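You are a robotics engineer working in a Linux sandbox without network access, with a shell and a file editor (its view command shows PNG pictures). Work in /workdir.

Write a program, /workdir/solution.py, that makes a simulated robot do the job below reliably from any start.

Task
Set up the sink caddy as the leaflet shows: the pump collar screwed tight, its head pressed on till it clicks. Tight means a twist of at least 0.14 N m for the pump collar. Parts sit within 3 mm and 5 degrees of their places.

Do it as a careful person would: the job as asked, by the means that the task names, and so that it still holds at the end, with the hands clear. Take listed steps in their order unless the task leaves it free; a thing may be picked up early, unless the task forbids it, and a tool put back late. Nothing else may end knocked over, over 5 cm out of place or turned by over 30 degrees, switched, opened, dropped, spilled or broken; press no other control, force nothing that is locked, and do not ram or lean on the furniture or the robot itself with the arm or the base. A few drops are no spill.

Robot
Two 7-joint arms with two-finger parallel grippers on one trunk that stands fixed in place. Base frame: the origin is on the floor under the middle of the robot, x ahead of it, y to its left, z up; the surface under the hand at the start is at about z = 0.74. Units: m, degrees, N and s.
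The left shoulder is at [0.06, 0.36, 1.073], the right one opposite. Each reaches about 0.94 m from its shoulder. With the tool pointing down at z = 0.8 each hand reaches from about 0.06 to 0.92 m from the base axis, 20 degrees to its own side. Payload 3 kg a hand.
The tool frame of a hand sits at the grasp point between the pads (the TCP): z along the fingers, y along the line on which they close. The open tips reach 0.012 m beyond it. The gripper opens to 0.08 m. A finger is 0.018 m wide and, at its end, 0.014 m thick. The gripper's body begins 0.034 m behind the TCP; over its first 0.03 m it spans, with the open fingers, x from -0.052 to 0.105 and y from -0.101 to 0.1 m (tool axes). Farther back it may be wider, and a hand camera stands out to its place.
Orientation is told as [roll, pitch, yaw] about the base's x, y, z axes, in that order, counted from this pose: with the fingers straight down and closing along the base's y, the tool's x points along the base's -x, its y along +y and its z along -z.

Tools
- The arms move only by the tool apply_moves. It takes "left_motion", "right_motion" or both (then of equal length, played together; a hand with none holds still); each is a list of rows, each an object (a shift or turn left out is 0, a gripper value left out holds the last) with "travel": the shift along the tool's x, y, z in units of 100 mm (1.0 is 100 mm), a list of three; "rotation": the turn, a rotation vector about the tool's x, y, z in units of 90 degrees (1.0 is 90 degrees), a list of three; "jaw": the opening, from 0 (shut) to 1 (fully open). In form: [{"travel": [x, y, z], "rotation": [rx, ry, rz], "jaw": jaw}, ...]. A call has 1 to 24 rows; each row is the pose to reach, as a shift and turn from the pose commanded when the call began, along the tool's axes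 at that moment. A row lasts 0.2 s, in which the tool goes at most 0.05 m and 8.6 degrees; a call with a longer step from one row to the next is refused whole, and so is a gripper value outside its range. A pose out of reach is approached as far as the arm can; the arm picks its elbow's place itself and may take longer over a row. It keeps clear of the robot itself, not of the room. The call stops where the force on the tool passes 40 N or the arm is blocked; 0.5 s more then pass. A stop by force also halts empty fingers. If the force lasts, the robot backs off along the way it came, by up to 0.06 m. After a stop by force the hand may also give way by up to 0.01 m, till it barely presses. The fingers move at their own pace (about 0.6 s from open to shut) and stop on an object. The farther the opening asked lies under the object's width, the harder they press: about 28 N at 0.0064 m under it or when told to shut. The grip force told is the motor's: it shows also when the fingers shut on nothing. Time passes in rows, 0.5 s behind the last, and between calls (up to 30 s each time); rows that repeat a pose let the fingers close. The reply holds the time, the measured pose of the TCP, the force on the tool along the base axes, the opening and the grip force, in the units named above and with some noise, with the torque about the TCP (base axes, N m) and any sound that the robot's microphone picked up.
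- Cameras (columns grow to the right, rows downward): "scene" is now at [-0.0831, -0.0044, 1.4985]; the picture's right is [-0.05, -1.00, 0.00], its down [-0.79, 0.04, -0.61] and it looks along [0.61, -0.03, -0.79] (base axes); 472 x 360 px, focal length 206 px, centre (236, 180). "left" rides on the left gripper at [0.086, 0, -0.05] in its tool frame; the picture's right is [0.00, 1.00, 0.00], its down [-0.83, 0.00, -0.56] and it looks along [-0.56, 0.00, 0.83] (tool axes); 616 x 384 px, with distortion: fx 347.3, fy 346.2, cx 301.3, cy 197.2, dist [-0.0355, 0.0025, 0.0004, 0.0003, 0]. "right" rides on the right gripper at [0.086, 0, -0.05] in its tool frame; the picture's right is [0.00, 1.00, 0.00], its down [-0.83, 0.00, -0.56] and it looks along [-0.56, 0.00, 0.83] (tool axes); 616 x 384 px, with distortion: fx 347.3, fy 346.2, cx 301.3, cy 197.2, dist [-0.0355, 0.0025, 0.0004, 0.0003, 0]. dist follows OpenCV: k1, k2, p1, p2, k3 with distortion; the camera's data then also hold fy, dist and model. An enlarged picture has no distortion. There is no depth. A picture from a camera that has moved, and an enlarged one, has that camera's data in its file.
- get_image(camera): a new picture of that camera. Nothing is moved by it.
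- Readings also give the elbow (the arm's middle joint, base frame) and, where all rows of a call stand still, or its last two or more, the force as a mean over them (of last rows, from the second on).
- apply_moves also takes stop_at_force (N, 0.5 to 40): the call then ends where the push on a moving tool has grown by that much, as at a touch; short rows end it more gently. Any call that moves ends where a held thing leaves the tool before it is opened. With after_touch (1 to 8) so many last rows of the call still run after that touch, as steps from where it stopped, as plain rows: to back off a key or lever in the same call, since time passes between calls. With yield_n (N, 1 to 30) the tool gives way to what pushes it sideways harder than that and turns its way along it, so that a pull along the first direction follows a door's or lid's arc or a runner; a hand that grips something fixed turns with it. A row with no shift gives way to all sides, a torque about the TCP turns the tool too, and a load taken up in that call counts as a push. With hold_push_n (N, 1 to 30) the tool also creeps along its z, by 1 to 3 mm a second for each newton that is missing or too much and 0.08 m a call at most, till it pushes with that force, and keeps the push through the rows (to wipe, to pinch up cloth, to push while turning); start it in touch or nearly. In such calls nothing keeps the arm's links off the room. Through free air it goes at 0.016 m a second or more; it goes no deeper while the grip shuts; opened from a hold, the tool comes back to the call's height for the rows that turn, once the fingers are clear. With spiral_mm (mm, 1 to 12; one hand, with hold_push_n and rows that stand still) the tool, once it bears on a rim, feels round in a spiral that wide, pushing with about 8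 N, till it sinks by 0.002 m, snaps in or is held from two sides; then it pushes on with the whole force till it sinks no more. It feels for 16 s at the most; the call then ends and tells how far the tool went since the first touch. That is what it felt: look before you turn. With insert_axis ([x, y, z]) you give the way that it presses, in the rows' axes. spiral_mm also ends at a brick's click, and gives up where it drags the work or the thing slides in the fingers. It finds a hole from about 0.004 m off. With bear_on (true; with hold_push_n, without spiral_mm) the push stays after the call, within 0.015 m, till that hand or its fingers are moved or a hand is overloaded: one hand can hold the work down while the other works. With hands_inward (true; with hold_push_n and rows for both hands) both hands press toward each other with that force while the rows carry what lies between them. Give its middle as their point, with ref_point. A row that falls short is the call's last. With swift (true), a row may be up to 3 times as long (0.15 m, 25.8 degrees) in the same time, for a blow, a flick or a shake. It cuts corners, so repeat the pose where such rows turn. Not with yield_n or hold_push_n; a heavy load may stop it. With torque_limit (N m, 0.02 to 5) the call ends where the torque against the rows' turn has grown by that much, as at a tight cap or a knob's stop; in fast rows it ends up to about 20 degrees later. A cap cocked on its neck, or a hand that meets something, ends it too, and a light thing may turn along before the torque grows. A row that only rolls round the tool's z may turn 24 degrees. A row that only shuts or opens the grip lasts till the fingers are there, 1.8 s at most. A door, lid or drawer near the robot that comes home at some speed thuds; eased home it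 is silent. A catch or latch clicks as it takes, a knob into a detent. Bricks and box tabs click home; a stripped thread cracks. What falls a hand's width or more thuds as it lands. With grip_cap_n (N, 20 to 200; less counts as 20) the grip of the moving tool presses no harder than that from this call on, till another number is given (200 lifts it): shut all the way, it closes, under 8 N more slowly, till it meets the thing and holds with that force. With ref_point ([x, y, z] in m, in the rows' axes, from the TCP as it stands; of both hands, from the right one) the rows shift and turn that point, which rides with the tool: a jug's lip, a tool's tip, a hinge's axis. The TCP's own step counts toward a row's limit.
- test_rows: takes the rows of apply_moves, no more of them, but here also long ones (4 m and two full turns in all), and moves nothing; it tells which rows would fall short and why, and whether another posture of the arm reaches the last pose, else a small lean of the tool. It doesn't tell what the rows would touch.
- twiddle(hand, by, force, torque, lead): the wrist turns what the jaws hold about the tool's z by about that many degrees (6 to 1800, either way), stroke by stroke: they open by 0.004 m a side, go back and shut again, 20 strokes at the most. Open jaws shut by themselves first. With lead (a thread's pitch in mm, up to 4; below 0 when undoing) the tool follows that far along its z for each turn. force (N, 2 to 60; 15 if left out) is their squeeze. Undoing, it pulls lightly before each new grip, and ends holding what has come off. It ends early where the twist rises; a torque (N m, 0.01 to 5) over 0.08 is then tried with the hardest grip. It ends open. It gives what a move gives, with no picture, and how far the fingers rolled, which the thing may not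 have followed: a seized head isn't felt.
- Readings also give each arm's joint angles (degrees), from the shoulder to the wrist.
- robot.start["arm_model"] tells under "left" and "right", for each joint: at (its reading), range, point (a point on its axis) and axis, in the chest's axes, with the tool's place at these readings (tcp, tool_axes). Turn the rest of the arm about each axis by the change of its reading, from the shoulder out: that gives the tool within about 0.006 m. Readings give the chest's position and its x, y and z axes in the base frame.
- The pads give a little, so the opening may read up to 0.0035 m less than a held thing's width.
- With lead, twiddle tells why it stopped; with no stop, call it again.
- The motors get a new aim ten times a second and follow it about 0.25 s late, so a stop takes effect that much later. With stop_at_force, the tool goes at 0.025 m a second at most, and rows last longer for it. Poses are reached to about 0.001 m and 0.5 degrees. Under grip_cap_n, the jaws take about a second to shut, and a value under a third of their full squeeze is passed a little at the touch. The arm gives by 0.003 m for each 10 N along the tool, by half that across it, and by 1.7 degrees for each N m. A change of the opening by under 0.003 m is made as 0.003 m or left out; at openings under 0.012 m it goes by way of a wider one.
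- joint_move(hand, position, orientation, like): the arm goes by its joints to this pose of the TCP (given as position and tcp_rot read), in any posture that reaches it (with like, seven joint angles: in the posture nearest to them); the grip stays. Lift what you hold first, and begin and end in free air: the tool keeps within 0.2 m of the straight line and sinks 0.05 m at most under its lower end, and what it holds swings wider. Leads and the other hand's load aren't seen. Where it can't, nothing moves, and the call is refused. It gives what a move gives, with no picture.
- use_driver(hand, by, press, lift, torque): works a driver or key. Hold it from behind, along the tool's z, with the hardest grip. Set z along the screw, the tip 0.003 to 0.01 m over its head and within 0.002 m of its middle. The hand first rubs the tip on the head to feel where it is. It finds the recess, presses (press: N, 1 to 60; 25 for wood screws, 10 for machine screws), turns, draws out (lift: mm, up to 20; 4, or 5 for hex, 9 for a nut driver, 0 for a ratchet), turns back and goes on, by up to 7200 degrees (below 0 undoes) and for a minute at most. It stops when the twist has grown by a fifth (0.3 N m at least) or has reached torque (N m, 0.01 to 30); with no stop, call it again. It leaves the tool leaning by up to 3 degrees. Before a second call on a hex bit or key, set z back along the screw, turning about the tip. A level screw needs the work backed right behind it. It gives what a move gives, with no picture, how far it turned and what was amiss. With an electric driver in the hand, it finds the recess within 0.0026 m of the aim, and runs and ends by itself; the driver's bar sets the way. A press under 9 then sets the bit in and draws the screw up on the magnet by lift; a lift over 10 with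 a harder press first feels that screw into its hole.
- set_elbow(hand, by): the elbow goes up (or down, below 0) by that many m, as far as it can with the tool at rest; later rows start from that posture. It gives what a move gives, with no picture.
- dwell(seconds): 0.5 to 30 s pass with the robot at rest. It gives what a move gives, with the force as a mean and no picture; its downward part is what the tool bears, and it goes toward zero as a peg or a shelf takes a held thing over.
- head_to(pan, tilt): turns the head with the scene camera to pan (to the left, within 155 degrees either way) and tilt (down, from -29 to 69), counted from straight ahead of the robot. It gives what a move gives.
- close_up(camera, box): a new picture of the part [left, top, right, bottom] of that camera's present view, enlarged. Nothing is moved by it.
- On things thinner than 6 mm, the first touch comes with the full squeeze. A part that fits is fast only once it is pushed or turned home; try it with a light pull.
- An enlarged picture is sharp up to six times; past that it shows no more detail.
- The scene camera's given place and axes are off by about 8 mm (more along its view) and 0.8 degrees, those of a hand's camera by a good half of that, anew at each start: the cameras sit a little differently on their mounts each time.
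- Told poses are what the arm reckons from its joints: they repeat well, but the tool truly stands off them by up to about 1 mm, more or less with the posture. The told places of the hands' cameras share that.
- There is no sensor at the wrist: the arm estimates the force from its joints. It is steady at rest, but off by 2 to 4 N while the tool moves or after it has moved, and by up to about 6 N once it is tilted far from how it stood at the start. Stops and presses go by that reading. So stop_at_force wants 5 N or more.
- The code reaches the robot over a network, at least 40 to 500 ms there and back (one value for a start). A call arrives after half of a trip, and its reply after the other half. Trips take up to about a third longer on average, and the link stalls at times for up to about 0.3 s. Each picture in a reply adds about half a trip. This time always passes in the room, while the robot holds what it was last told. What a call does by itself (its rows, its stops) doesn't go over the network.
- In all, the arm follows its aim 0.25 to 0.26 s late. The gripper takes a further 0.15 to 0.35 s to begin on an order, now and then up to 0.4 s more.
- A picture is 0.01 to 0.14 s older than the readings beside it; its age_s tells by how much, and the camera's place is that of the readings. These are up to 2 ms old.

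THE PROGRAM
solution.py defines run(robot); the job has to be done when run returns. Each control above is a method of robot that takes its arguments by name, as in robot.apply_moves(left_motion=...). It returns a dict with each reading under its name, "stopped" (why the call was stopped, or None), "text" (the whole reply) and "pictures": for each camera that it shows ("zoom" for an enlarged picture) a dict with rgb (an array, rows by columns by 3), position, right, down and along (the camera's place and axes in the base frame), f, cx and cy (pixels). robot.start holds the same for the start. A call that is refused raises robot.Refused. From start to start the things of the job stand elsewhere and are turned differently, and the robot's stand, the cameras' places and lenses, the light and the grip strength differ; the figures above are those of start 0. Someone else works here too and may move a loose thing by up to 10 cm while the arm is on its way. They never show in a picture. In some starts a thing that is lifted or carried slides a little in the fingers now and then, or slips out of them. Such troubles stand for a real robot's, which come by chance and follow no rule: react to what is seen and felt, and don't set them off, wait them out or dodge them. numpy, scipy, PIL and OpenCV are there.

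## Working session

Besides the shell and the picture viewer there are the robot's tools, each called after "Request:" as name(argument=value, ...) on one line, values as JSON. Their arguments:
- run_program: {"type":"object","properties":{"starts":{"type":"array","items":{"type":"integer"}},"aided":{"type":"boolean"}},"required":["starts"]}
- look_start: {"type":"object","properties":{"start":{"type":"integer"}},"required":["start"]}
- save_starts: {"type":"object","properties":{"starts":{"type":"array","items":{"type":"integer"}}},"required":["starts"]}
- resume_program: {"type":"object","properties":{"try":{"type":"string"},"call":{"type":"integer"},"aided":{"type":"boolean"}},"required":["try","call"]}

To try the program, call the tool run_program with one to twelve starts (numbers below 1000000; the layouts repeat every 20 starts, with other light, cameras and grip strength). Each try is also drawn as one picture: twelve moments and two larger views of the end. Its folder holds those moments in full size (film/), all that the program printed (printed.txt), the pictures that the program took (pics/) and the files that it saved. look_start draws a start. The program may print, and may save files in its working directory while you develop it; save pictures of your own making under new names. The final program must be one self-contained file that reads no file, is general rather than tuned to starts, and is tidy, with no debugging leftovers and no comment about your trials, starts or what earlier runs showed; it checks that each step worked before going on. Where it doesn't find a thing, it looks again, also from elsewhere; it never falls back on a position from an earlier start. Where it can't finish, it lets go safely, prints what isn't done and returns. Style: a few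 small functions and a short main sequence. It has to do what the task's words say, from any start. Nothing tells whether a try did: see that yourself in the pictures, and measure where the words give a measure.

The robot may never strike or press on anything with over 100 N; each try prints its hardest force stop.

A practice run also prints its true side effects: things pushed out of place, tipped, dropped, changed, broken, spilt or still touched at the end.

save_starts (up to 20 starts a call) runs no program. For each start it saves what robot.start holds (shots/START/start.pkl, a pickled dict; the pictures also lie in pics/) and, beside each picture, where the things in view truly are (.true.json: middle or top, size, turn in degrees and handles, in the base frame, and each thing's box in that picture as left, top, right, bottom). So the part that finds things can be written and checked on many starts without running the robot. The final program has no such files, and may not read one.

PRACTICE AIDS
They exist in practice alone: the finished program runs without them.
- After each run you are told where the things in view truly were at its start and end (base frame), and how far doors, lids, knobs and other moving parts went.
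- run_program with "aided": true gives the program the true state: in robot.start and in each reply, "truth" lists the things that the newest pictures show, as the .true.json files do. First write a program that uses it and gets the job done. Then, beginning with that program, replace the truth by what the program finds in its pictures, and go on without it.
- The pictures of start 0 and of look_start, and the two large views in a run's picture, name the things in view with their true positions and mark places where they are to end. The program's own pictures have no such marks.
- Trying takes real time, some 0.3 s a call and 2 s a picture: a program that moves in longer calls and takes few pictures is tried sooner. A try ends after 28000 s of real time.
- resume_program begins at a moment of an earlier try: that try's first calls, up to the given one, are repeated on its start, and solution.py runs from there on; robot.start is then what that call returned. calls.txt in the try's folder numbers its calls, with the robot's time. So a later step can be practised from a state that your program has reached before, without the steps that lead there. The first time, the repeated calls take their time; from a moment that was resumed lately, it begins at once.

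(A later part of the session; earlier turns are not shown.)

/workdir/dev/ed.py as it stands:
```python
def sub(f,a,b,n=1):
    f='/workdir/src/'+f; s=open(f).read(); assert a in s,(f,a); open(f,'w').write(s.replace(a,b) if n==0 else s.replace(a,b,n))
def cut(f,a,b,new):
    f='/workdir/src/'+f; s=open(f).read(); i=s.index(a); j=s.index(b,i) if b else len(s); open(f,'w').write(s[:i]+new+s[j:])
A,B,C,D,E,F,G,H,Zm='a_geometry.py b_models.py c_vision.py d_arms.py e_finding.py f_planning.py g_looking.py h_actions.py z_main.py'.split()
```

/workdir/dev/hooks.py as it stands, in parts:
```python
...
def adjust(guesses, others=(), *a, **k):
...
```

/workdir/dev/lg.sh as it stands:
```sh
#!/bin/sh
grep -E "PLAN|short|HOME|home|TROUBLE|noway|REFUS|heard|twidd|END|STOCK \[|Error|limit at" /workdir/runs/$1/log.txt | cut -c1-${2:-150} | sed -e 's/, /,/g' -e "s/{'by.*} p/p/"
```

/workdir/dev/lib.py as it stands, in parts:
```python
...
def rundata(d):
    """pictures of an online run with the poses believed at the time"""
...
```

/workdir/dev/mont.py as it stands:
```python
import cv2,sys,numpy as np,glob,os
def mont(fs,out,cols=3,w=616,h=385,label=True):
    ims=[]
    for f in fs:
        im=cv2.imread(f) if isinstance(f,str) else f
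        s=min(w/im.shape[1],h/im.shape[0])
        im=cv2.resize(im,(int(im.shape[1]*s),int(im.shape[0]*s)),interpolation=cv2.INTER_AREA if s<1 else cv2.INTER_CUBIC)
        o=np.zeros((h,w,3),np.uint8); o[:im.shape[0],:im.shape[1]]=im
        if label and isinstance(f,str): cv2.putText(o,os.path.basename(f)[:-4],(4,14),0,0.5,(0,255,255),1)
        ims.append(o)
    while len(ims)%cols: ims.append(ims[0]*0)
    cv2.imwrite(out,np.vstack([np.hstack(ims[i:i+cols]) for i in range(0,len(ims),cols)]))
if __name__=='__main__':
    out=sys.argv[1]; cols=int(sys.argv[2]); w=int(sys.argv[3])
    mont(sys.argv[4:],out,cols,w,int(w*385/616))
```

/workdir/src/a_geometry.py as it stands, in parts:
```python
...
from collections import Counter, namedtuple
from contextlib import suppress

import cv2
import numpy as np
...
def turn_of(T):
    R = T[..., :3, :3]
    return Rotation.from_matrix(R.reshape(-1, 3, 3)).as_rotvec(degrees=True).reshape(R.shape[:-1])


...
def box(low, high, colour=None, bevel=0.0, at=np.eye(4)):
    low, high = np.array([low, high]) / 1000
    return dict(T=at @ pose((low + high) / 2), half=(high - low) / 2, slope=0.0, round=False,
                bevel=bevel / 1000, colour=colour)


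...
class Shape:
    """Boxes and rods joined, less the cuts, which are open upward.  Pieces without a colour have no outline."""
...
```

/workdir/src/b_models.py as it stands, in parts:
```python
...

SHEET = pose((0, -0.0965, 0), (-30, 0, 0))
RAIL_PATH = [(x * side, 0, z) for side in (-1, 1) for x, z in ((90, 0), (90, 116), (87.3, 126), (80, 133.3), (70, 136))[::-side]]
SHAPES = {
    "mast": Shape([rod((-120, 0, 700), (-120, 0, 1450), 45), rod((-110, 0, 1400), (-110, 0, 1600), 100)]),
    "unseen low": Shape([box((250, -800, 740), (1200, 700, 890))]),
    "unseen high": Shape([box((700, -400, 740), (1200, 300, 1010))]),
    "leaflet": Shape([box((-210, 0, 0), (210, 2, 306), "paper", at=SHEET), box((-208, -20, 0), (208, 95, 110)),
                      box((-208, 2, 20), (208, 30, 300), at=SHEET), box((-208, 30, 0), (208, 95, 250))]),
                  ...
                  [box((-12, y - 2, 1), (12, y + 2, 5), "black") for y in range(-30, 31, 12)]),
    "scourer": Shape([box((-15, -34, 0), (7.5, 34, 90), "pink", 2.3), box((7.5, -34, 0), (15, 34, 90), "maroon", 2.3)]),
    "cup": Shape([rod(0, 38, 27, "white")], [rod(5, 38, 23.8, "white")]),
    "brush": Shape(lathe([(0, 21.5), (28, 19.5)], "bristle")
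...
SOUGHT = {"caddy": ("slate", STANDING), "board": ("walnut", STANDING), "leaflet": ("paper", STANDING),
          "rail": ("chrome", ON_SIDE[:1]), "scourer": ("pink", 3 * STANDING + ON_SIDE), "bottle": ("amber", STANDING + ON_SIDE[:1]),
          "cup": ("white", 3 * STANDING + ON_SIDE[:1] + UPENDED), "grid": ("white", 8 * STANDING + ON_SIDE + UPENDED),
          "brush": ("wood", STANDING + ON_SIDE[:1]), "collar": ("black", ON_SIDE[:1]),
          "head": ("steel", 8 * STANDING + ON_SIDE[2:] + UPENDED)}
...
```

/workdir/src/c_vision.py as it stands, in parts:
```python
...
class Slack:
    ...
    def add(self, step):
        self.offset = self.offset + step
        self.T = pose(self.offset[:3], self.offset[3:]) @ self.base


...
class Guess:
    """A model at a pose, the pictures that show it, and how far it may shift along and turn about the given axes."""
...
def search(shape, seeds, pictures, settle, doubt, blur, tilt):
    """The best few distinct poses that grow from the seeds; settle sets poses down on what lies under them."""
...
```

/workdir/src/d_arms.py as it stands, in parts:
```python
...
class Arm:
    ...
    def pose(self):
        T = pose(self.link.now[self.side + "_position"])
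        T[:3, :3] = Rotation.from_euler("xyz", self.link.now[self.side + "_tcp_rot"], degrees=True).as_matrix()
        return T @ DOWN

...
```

View /workdir/m.png

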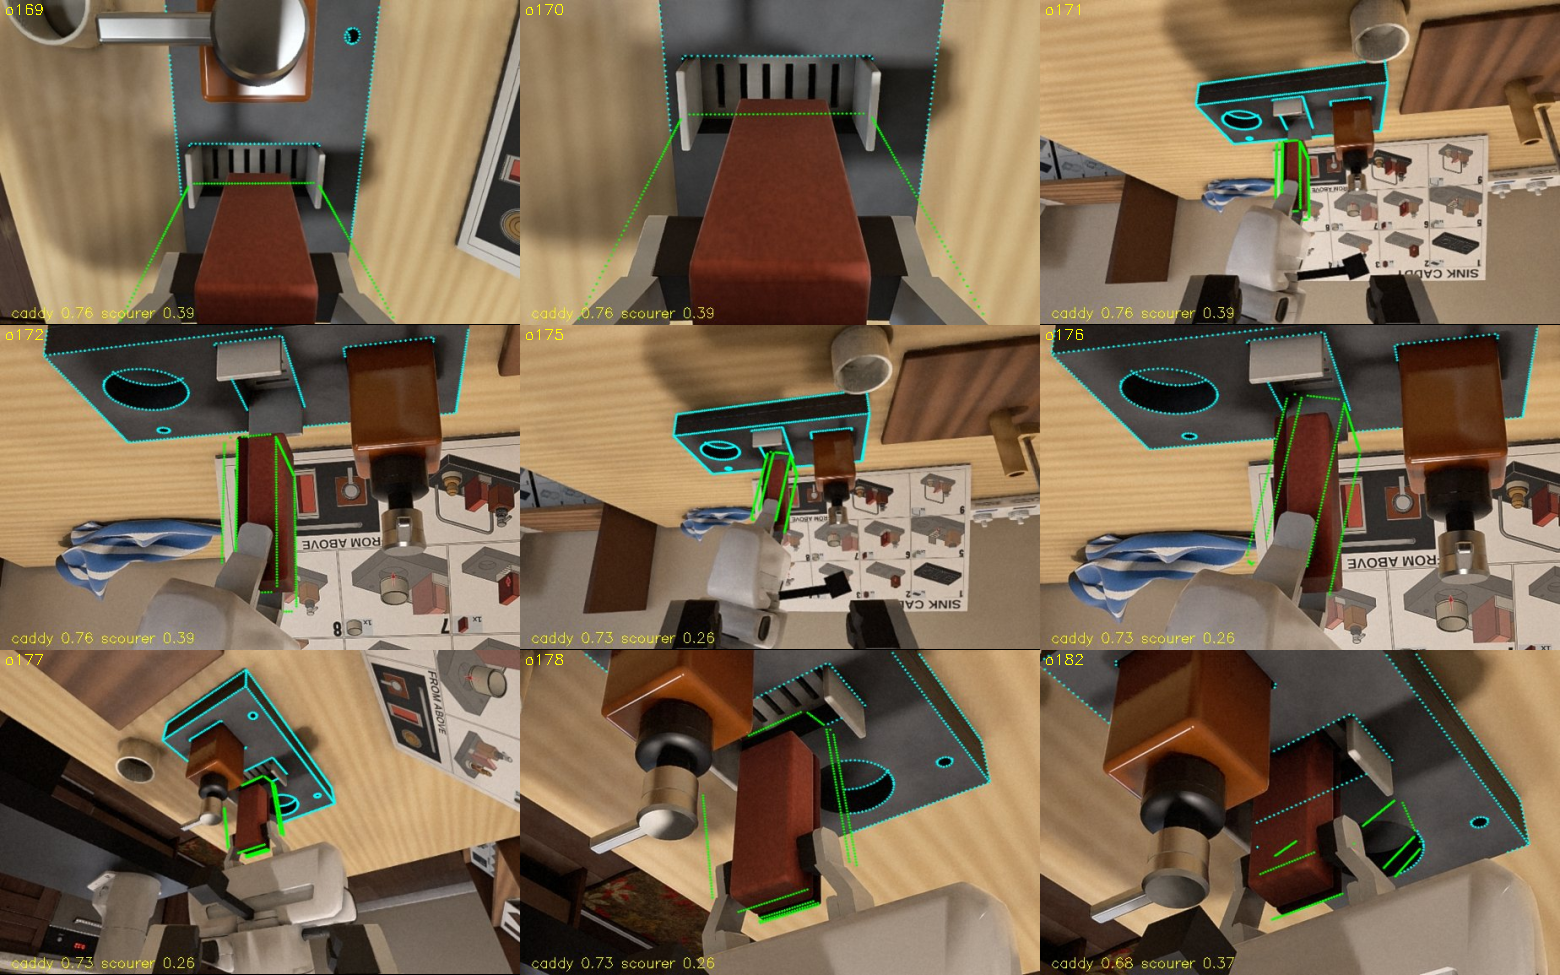

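```bash
cd /workdir && for s in 6 12 8 11; do echo == $s; dev/lg.sh 017_start$s 120 | grep -v -E "refused|STOCK|noway" | awk '{ $2=""; print}' | head -34; done; grep -A25 Traceback runs/017_start6/log.txt | grep -v "\^" | tail -14
```

```text
== 6
232.2  PLAN bottle left w 50 tilt 0/0 final 3s
276.0  short bottle 21.0
284.8  home bottle True [-0.8,0.1,1.7] [-2.0,-0.2,0.8]
298.8  HOME bottle True [-0.7,-0.2,0.1] [-0.1,-0.1,0.9]
309.0  PLAN collar left w 14 tilt 43/45 final 18s
381.5  short collar 0.1
384.0  home collar True [-0.0,0.7,0.5] [1.6,0.6,0.0]
400.4  HOME collar True [0.1,-0.7,0.1] [-0.5,-0.4,0.0]
492.0  twidd r 0 p [0.5732,-0.056,0.8516] F [1.8,0.7,2.
509.3  HOME collar True [-0.2,-0.2,-0.4] [0.5,0.8,0.0]
520.0  PLAN head left w 25 tilt 30/30 final 7s
576.8  short head 4.4
579.6  home head True [-0.6,-0.9,4.3] [-0.2,-0.1,-0.1]
600.3  HOME head False [-1.6,-1.4,3.3] [1.7,0.3,-2.8]
600.3  TROUBLE the head does not sit right
688.2  PLAN head left w 25 tilt 3/0 final 10s
751.4  apply l 5 {'stop_at_force': 6} p [0.5745,-0.0543,0.9054] F [2.3,-0.4,1.0] w 0.0242 41.8 the force
751.4  short head 17.2
754.2  home head False [1.5,0.9,17.2] [1.4,-0.2,-0.5]
778.7  short head 17.6
781.4  home head False [2.0,0.9,16.9] [0.1,0.9,0.0]
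806.0  short head 16.5
808.9  home head False [1.2,0.5,16.9] [-0.2,-0.1,-0.0]
835.1  short head 15.9
837.8  home head False [2.3,1.4,15.4] [0.3,-0.0,0.2]
840.6  TROUBLE the head would not go in
IndexError:  index out of range
846.6  END ['bottle','collar'] ['collar'] cpu 313 MB 290
== 12
286.8  PLAN bottle left w 50 tilt 0/0 final 1s
348.5  short bottle 19.4
358.8  home bottle True [0.0,-0.1,0.0] [0.0,0.3,-0.7]
377.9  HOME bottle True [-0.4,-0.2,0.1] [0.3,-0.1,-0.3]
394.8  PLAN collar right w 6 tilt 2/0 [0.451,-0.4253] 21s
455.7  short collar -1.2
480.2  PLAN collar right w 33 tilt 45/45 final 15s
558.8  short collar 6.2
562.5  home collar True [-0.8,0.3,6.1] [0.9,0.1,0.0]
586.5  HOME collar True [-1.1,-0.1,-0.4] [0.6,0.3,0.0]
681.4  twidd r 0 p [0.577,-0.1445,0.8526] F [-0.6,-0.7,
703.9  HOME collar True [-1.1,-0.5,-0.7] [0.4,0.6,0.0]
718.4  PLAN head right w 25 tilt 0/0 final 7s
787.7  short head 4.5
792.2  home head True [-0.7,1.9,3.4] [2.6,0.9,1.0]
818.5  HOME head False [0.4,0.3,4.6] [-0.4,-1.0,2.4]
818.5  TROUBLE the head does not sit right
918.0  PLAN head right w 25 tilt 3/0 final 7s
993.4  short head 19.4
997.8  TROUBLE the collar is not where it was
1046.2  PLAN head right w 25 tilt 3/5 final 37s
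1086.2  TROUBLE the collar is not where it was
1086.2  END ['bottle','collar'] ['collar'] cpu 361 MB 290
== 8
224.4  PLAN bottle right w 50 tilt 0/0 final 1s
270.7  short bottle 0.4
273.1  home bottle True [0.2,0.6,-0.0] [-1.1,0.0,-0.4]
290.6  HOME bottle True [-0.1,0.4,0.1] [0.1,0.2,1.1]
302.1  PLAN collar left w 33 tilt 43/45 final 14s
362.1  short collar 0.5
364.4  home collar True [-0.1,-1.4,0.2] [-0.8,0.0,-0.0]
382.8  HOME collar True [0.3,0.1,-0.3] [-0.1,0.3,-0.0]
467.1  twidd r 0 p [0.4964,-0.1547,0.8521] F [0.9,0.7,-
480.4  HOME collar True [0.2,-0.7,-0.3] [0.4,0.3,0.0]
494.6  PLAN head right w 25 tilt 0/0 final 7s
551.1  short head 8.3
553.4  home head False [0.1,-0.1,8.7] [1.7,-0.4,0.1]
575.0  short head 8.0
577.4  home head False [0.8,-0.4,8.1] [0.4,-0.2,-0.1]
598.6  short head 8.6
601.0  home head False [-0.1,2.1,8.4] [0.1,-0.4,0.1]
631.6  short head 3.2
634.0  home head True [0.7,-0.2,3.1] [0.6,-0.0,-0.0]
656.1  HOME head True [0.6,-0.1,2.1] [0.6,0.1,0.5]
679.6  apply r 24 {'stop_at_force': 28} p [0.4969,-0.1543,0.9045] F [-0.4,-1.0,3.4] w 0.0 27.3 the force
703.9  HOME head True [0.1,-0.2,-0.3] [-0.0,0.4,0.5]
716.4  PLAN grid left w 3 tilt 18/15 [0.349,-0.29] 1s
742.2  short grid -0.2
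765.4  PLAN grid left w 3 tilt 0/0 final 0s
810.6  short grid -0.0
813.0  home grid True [-0.4,-0.3,0.2] [0.6,-0.0,0.3]
826.9  HOME grid True [0.5,0.2,0.0] [-0.3,0.1,0.3]
839.8  PLAN scourer left w 30 tilt 15/15 [0.349,-0.37] 1s
864.1  short scourer 21.0
884.5  PLAN scourer right w 68 tilt 33/30 final 1s
936.7  short scourer 21.2
939.0  home scourer False [-2.7,0.3,23.6] [-1.9,0.4,-0.2]
964.6  short scourer 22.0
== 11
251.2  PLAN bottle right w 50 tilt 0/0 final 3s
299.7  short bottle 20.3
308.3  home bottle True [0.4,-1.3,0.7] [1.4,0.1,-1.0]
327.4  HOME bottle True [0.5,0.5,0.5] [0.2,0.1,-0.9]
341.1  PLAN collar right w 6 tilt 21/15 [0.401,-0.2853] 18s
387.9  short collar 0.0
407.4  PLAN collar right w 33 tilt 28/60 final 17s
482.1  short collar 0.4
485.1  home collar True [0.1,0.5,-0.8] [1.2,-0.6,-0.0]
508.3  HOME collar True [-0.4,-0.6,-0.2] [-0.0,0.1,-0.0]
587.5  twidd r 0 p [0.5601,-0.1468,0.8523] F [0.1,-0.4,
614.4  HOME collar True [-0.7,-1.2,-0.2] [-0.4,0.2,-0.0]
630.0  PLAN head right w 25 tilt 0/0 final 8s
693.6  short head 3.3
697.1  home head True [0.0,-0.0,3.1] [0.4,-0.3,0.4]
720.6  HOME head True [0.2,-1.0,2.2] [1.1,-0.2,-0.2]
752.1  apply r 24 {'stop_at_force': 28} p [0.5595,-0.1462,0.9048] F [-1.4,0.5,0.6] w 0.0 30.2 the force o
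771.8  HOME head True [0.4,-0.6,-0.5] [0.6,-1.2,0.0]
784.9  PLAN grid left w 3 tilt 0/0 final 0s
839.5  short grid 0.1
843.0  home grid True [-0.3,-0.7,0.3] [0.3,0.1,-0.1]
868.9  HOME grid True [0.4,-0.4,0.3] [-0.2,-0.2,0.4]
885.8  PLAN scourer left w 30 tilt 15/15 [0.401,-0.37] 1s
918.0  short scourer 1.1
946.3  PLAN scourer right w 68 tilt 15/15 final 0s
1003.5  short scourer 9.7
1007.1  home scourer False [32.6,0.0,19.4] [0.2,-40.8,-0.8]
1050.3  short scourer -3.7
1053.8  home scourer False [45.6,0.1,24.2] [-0.0,-49.4,0.0]
1104.2  short scourer 30.4
1107.3  TROUBLE the caddy is not where it was
1173.1  PLAN scourer right w 68 tilt 85/42 final 1s
1216.0  short scourer -3.7
1219.5  home scourer False [-3.4,-0.8,16.4] [-0.2,6.6,1.0]
  File "solution.py", line 1643, in run
    take_stock(world)
  File "solution.py", line 1713, in take_stock
    note("STOCK", sorted(world.unsure)); _stock(world); note("STOCK done")
  File "solution.py", line 1367, in take_stock
    fitted, score = refine(world, name, T, pictures)
  File "solution.py", line 940, in refine
    return fit(shape, T, pictures, others, 0.008, LEVEL, free=())
  File "solution.py", line 505, in fit
    guess, = adjust([Guess(shape, T, pictures, give)], others, reach, free)
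  File "solution.py", line 1699, in adjust
    note("  fit", name, "%d-%d" % (g.pictures[0].no, g.pictures[-1].no), "%.2f" % g.score, "d", np.round(1000 * ((T1 @ m)[:3, 3] - (T @ m)[:3, 3]), 1), np.round(turn_of(T1 @ inv(T)), 1), "at", (T1 @ m)[:3, 3], "lean %.1f" % lean(T1))
IndexError: list index out of range
 846.6 #467 END ['bottle', 'collar'] ['collar'] cpu 313 MB 290
```

```bash
cd /workdir/dev && python3 - <<'EOF'
from ed import *
sub(A,'''from contextlib import suppress
''','''from contextlib import suppress
from functools import lru_cache
''')
sub(B,'''SHEET = pose(''','''
@lru_cache
def sponge(thick=1.0, wide=1.0):
    """The scourer, squeezed to these shares of its thickness and width."""
    return Shape([box((a * thick, -34 * wide, 0), (b * thick, 34 * wide, 90), colour, 2.3 * min(thick, wide))
                  for a, b, colour in ((-15, 7.5, "pink"), (7.5, 15, "maroon"))])


SHEET = pose(''')
cut(B,'    "scourer": Shape([','    "cup": Shape','''    "scourer": sponge(),
''')
EOF
cat > t40.py <<'EOF'
from lib import *
for d in ('017_start3','017_start8','017_start11'):
    Ps,D,M=rundata(d)
    seen=set()
    for k,P in enumerate(Ps):
        if P.load and P.load[0]=='scourer' and not P.zoom and P.load[2] not in seen:
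            seen.add(P.load[2]); pics=[Q for Q in Ps[k:k+4] if np.allclose(Q.tools[P.cam=='right'][0],P.tool,atol=1e-3)]
            held=P.load[1]; out=[]
            for extra in (-2,-1,0,1,2,3,4):
                s=np.where(np.abs(held[1,:2])>0.7,round((P.width+extra/1000)/P.load[2],3),1)
                g,=adjust([Guess(sponge(*s),P.tool@held,pics,(0.004,0.0005,0.004,2,8,2),P.tool)],[(SHAPES[n],T) for n,T in P.poses.items() if n in SOUGHT],0.004,free=())
                out.append('%.2f'%g.score)
            print(d,k,len(pics),P.width,P.load[2],out,np.round(1000*(inv(P.tool@held)@g.T)[:3,3],1),np.round(turn_of(inv(P.tool@held)@g.T),1))
EOF
export OPENBLAS_NUM_THREADS=1; python3 t40.py
```

```text
017_start3 162 1 0.0143 0.03 ['0.76', '0.83', '0.82', '0.78', '0.69', '0.68', '0.69'] [-0.6  0.5 -0.1] [-0.3  0.3 -2.7]
017_start3 169 2 0.0336 0.068 ['0.81', '0.85', '0.83', '0.71', '0.64', '0.61', '0.57'] [-1.7 -0.1 -0.4] [-0.2  5.2 -0.3]
017_start8 187 2 0.0132 0.03 ['0.71', '0.71', '0.70', '0.65', '0.58', '0.53', '0.51'] [0.1 3.6 0.9] [-0.   0.3  1.4]
017_start8 195 4 0.0319 0.068 ['0.38', '0.41', '0.43', '0.40', '0.34', '0.35', '0.34'] [-0.5  0.5 -2.7] [0.7 2.3 0.1]
017_start11 152 2 0.0139 0.03 ['0.75', '0.77', '0.77', '0.77', '0.66', '0.64', '0.50'] [0.2 0.6 0.3] [-0.4 -0.2 -0.1]
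017_start11 160 4 0.0309 0.068 ['0.59', '0.64', '0.65', '0.57', '0.50', '0.39', '0.37'] [ 1.7 -0.6 -0.6] [-0.9  0.4 -1. ]
```

```bash
cd /workdir && awk '$1>839 && $1<940' runs/017_start8/log.txt | grep -v -E "REFUS|refused|fit caddy" | cut -c1-150 | sed -e 's/, /,/g' | head -42; python3 dev/mont.py m.png 3 520 runs/017_start8/o1{86,87,88,94,95,96}.jpg
```

```text
 839.8 #515     joint r 0   p [0.2994,-0.5001,1.15] F [1.6,-1.7,0.6] w 0.0 27.7  
 839.8 #515 PLAN scourer left w 30 tilt 15/15 [0.349,-0.37] 1s
 842.0 #516     apply l 1 jaw  p [0.3001,0.3795,1.1799] F [1.8,-0.7,-0.3] w 0.043 0.0  
 844.7 #517     joint l 0   p [0.473,0.2443,0.8912] F [1.6,0.3,1.3] w 0.043 0.0  
 845.8 #520   fit scourer 186-186 0.81 d [-0.2,0.0,0.0] [0.1,0.3,-0.3] at [0.4545,0.2446,0.7969] lean 0.3
 847.1 #521     apply l 2   p [0.4673,0.2436,0.8718] F [1.8,-0.4,0.4] w 0.043 0.1  
 849.7 #522     apply l 2  {'stop_at_force': 8} p [0.4546,0.2445,0.8237] F [2.2,-0.1,1.2] w 0.043 0.0  
 851.4 #523     apply l 1 jaw  p [0.4548,0.2445,0.8241] F [2.6,-0.2,1.6] w 0.0142 35.2  
 853.0 #524     apply l 5   p [0.455,0.2446,0.8995] F [0.8,1.8,0.3] w 0.024 1.4  
 855.2 #525     joint l 0   p [0.3519,0.034,0.8475] F [2.5,1.9,0.1] w 0.0132 34.9  
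 857.8 #526     joint l 0   p [0.2758,-0.217,0.8527] F [1.5,0.3,-1.9] w 0.0132 34.7  
 860.1 #527     joint l 0   p [0.3489,-0.3702,0.8368] F [1.6,1.6,-1.7] w 0.0132 35.2  
 861.1 #530   fit scourer 187-188 0.48 d [-0.0,-1.1,-0.7] [2.8,-2.7,0.9] at [0.3491,-0.3713,0.8092] lean 4.3
 862.6 #531     apply l 2   p [0.3519,-0.3686,0.8341] F [0.4,0.2,16.4] w 0.0133 35.5  
 862.6 #531          off [1.4,-1.3,11.3] [0.5,-0.5,-0.1]
 864.1 #532     apply l 5  {'stop_at_force': 6} p [0.3525,-0.3686,0.8338] F [2.0,-0.1,-0.8] w 0.0134 34.6  the force on the tool changed by as muc
 864.1 #532 short scourer 21.0
 865.2 #533     apply l 1 jaw  p [0.3526,-0.3696,0.8334] F [2.0,0.0,-1.1] w 0.0434 0.0  
 866.8 #534     apply l 5   p [0.3563,-0.3479,0.8995] F [2.2,0.4,-0.9] w 0.0434 0.2  
 866.8 #534          off [0.4,-0.8,-0.8] [-0.5,0.4,-0.0]
 866.8 #534 SURE scourer
 870.0 #535     joint l 0   p [0.5253,0.0717,1.099] F [1.2,0.8,-1.4] w 0.0434 0.0  
 872.9 #536     joint l 0   p [0.2996,0.3797,1.1797] F [1.1,0.8,-0.7] w 0.0434 0.0  
 875.3 #537     joint r 0   p [0.3627,-0.3156,0.9813] F [0.2,-2.6,2.1] w 0.0 27.0  
 879.4 #541     joint r 0   p [0.436,-0.4947,0.9132] F [0.5,-2.1,2.1] w 0.0 27.5  
 880.5 #544   fit scourer 189-192 0.43 d [-1.4,1.2,-0.3] [2.0,2.8,-0.2] at [0.3497,-0.37,0.8057] lean 3.4
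 884.5 #545     joint r 0   p [0.2999,-0.4997,1.1501] F [1.6,-1.4,-0.1] w 0.0 27.3  
 884.5 #545 PLAN scourer right w 68 tilt 33/30 final 1s
 886.5 #546     apply r 1 jaw  p [0.3001,-0.4997,1.1501] F [1.6,-1.4,-0.1] w 0.0796 0.0  
 888.9 #547     joint r 0   p [0.3888,-0.3734,0.8916] F [0.7,-2.2,1.6] w 0.0796 0.1  
 889.9 #550   fit scourer 194-194 0.34 d [-0.6,-0.0,-0.0] [0.0,-0.5,-0.4] at [0.3491,-0.37,0.8057] lean 3.0
 891.2 #551     apply r 2   p [0.3766,-0.3732,0.875] F [2.2,-1.5,1.3] w 0.0796 0.0  
 893.8 #552     apply r 2  {'stop_at_force': 8} p [0.3504,-0.3712,0.833] F [1.8,-2.9,1.1] w 0.0796 0.1  
 895.9 #553     apply r 1 jaw  p [0.3506,-0.3705,0.8346] F [1.9,0.9,9.3] w 0.0359 12.7  
 897.4 #554     apply r 5   p [0.35,-0.3711,0.9081] F [2.1,-0.9,-1.2] w 0.0319 31.0  
 897.4 #554          off [-0.6,-0.6,-1.5] [-0.1,-0.1,-0.4]
 899.6 #555     joint r 0   p [0.5082,-0.2339,0.8933] F [1.7,-2.0,-0.6] w 0.0319 31.5  
 904.7 #559     joint l 0   p [0.525,0.212,1.1612] F [1.7,0.8,-0.5] w 0.0434 0.0  
 906.9 #560     joint l 0   p [0.6541,-0.0167,0.9859] F [3.5,0.6,0.6] w 0.0434 0.1  
 907.9 #563   fit scourer 195-198 0.17 d [-0.2,1.1,-0.6] [0.5,-0.4,0.0] at [0.5072,-0.2333,0.8638] lean 0.5
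 907.9 #563   fit scourer 195-198 0.35 d [0.3,-2.1,-0.8] [-2.8,0.3,-0.1] at [0.5045,-0.2163,0.8588] lean 9.0
 912.9 #564     joint r 0   p [0.5132,-0.2572,0.8763] F [0.2,-1.7,-0.5] w 0.0319 31.2  
```

View /workdir/m.png

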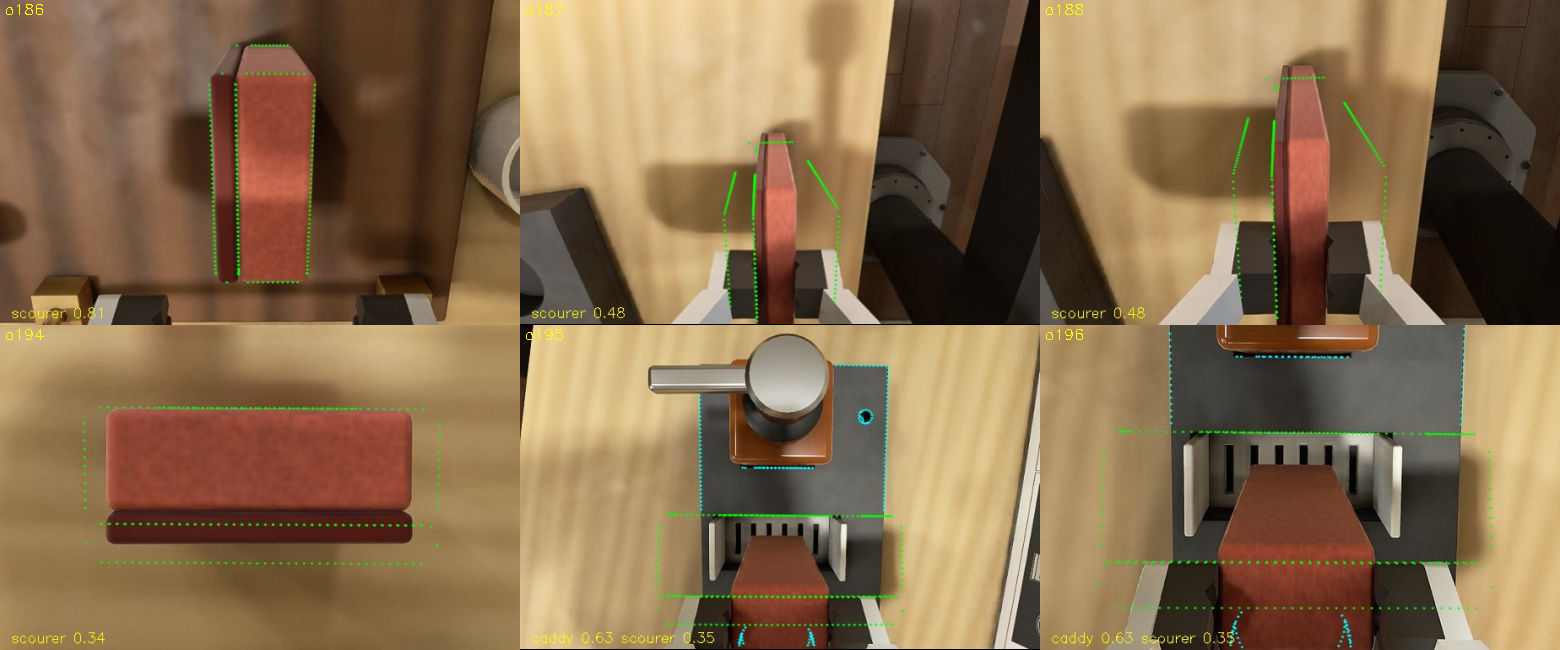

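```bash
cd /workdir && cat > dev/scores.py <<'EOF'
import sys,glob,re,collections
S=collections.defaultdict(list)
for f in sum([glob.glob('/workdir/runs/%s_start*/log.txt'%r) for r in sys.argv[1:]],[]):
    L=open(f).read().splitlines(); ctx='stock'; block=[]
    for k,l in enumerate(L):
        w=l.split()
        if len(w)<3: continue
        if w[2]=='SURE': ctx='sure'
        elif w[2]=='PLAN': ctx='spot'
        elif w[2]=='STOCK': ctx='stock'
        elif w[2]=='apply' and 'jaw' in l and ctx=='spot' and float(re.search(r' w \S+ (\S+)',l)[1])>10: ctx='hand'
        elif w[2]=='apply' and 'jaw' in l and ctx=='hand': ctx='check'
        elif w[2]=='fit':
            last=not any(x.split()[1:4]==w[1:4] for x in L[k+1:k+4])
            if last and ctx!='stock': S[w[3],ctx].append(float(w[5]))
for k in sorted(S):
    v=sorted(S[k]); print('%-8s %-6s n=%3d'%(*k,len(v)),' '.join('%.2f'%x for x in v[:4]),'| med %.2f max %.2f'%(v[len(v)//2],v[-1]))
EOF
python3 dev/scores.py 017
```

```text
bottle   check  n= 18 0.53 0.56 0.61 0.61 | med 0.71 max 0.80
bottle   hand   n= 36 0.47 0.58 0.62 0.66 | med 0.74 max 0.87
bottle   spot   n=  6 0.80 0.83 0.83 0.85 | med 0.85 max 0.87
bottle   sure   n=  6 0.68 0.68 0.69 0.77 | med 0.77 max 0.80
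brush    sure   n=  6 0.50 0.53 0.54 0.54 | med 0.54 max 0.62
caddy    check  n= 30 0.58 0.59 0.61 0.64 | med 0.73 max 0.83
caddy    hand   n=110 0.14 0.51 0.51 0.58 | med 0.70 max 0.84
caddy    spot   n= 18 0.54 0.57 0.59 0.64 | med 0.70 max 0.80
collar   check  n= 27 0.53 0.53 0.55 0.57 | med 0.70 max 0.84
collar   hand   n= 66 0.24 0.26 0.32 0.33 | med 0.65 max 0.78
collar   spot   n= 10 0.24 0.65 0.66 0.68 | med 0.70 max 0.73
collar   sure   n=  9 0.57 0.60 0.61 0.61 | med 0.62 max 0.67
cup      sure   n=  6 0.55 0.65 0.75 0.75 | med 0.75 max 0.77
grid     check  n=  3 0.73 0.75 0.78 | med 0.75 max 0.78
grid     hand   n= 11 0.74 0.76 0.76 0.77 | med 0.78 max 0.81
grid     spot   n=  5 0.78 0.78 0.78 0.81 | med 0.78 max 0.82
grid     sure   n=  8 0.62 0.70 0.71 0.74 | med 0.74 max 0.78
head     check  n= 12 0.47 0.49 0.60 0.60 | med 0.62 max 0.77
head     hand   n= 45 0.57 0.58 0.58 0.58 | med 0.63 max 0.75
head     spot   n= 10 0.60 0.69 0.70 0.72 | med 0.74 max 0.77
head     sure   n=  9 0.54 0.58 0.58 0.59 | med 0.62 max 0.74
rail     sure   n=  6 0.55 0.55 0.58 0.63 | med 0.63 max 0.70
scourer  hand   n= 23 0.19 0.20 0.21 0.22 | med 0.31 max 0.55
scourer  spot   n= 25 0.20 0.20 0.21 0.22 | med 0.34 max 0.87
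scourer  sure   n= 11 0.43 0.65 0.66 0.75 | med 0.79 max 0.83
```

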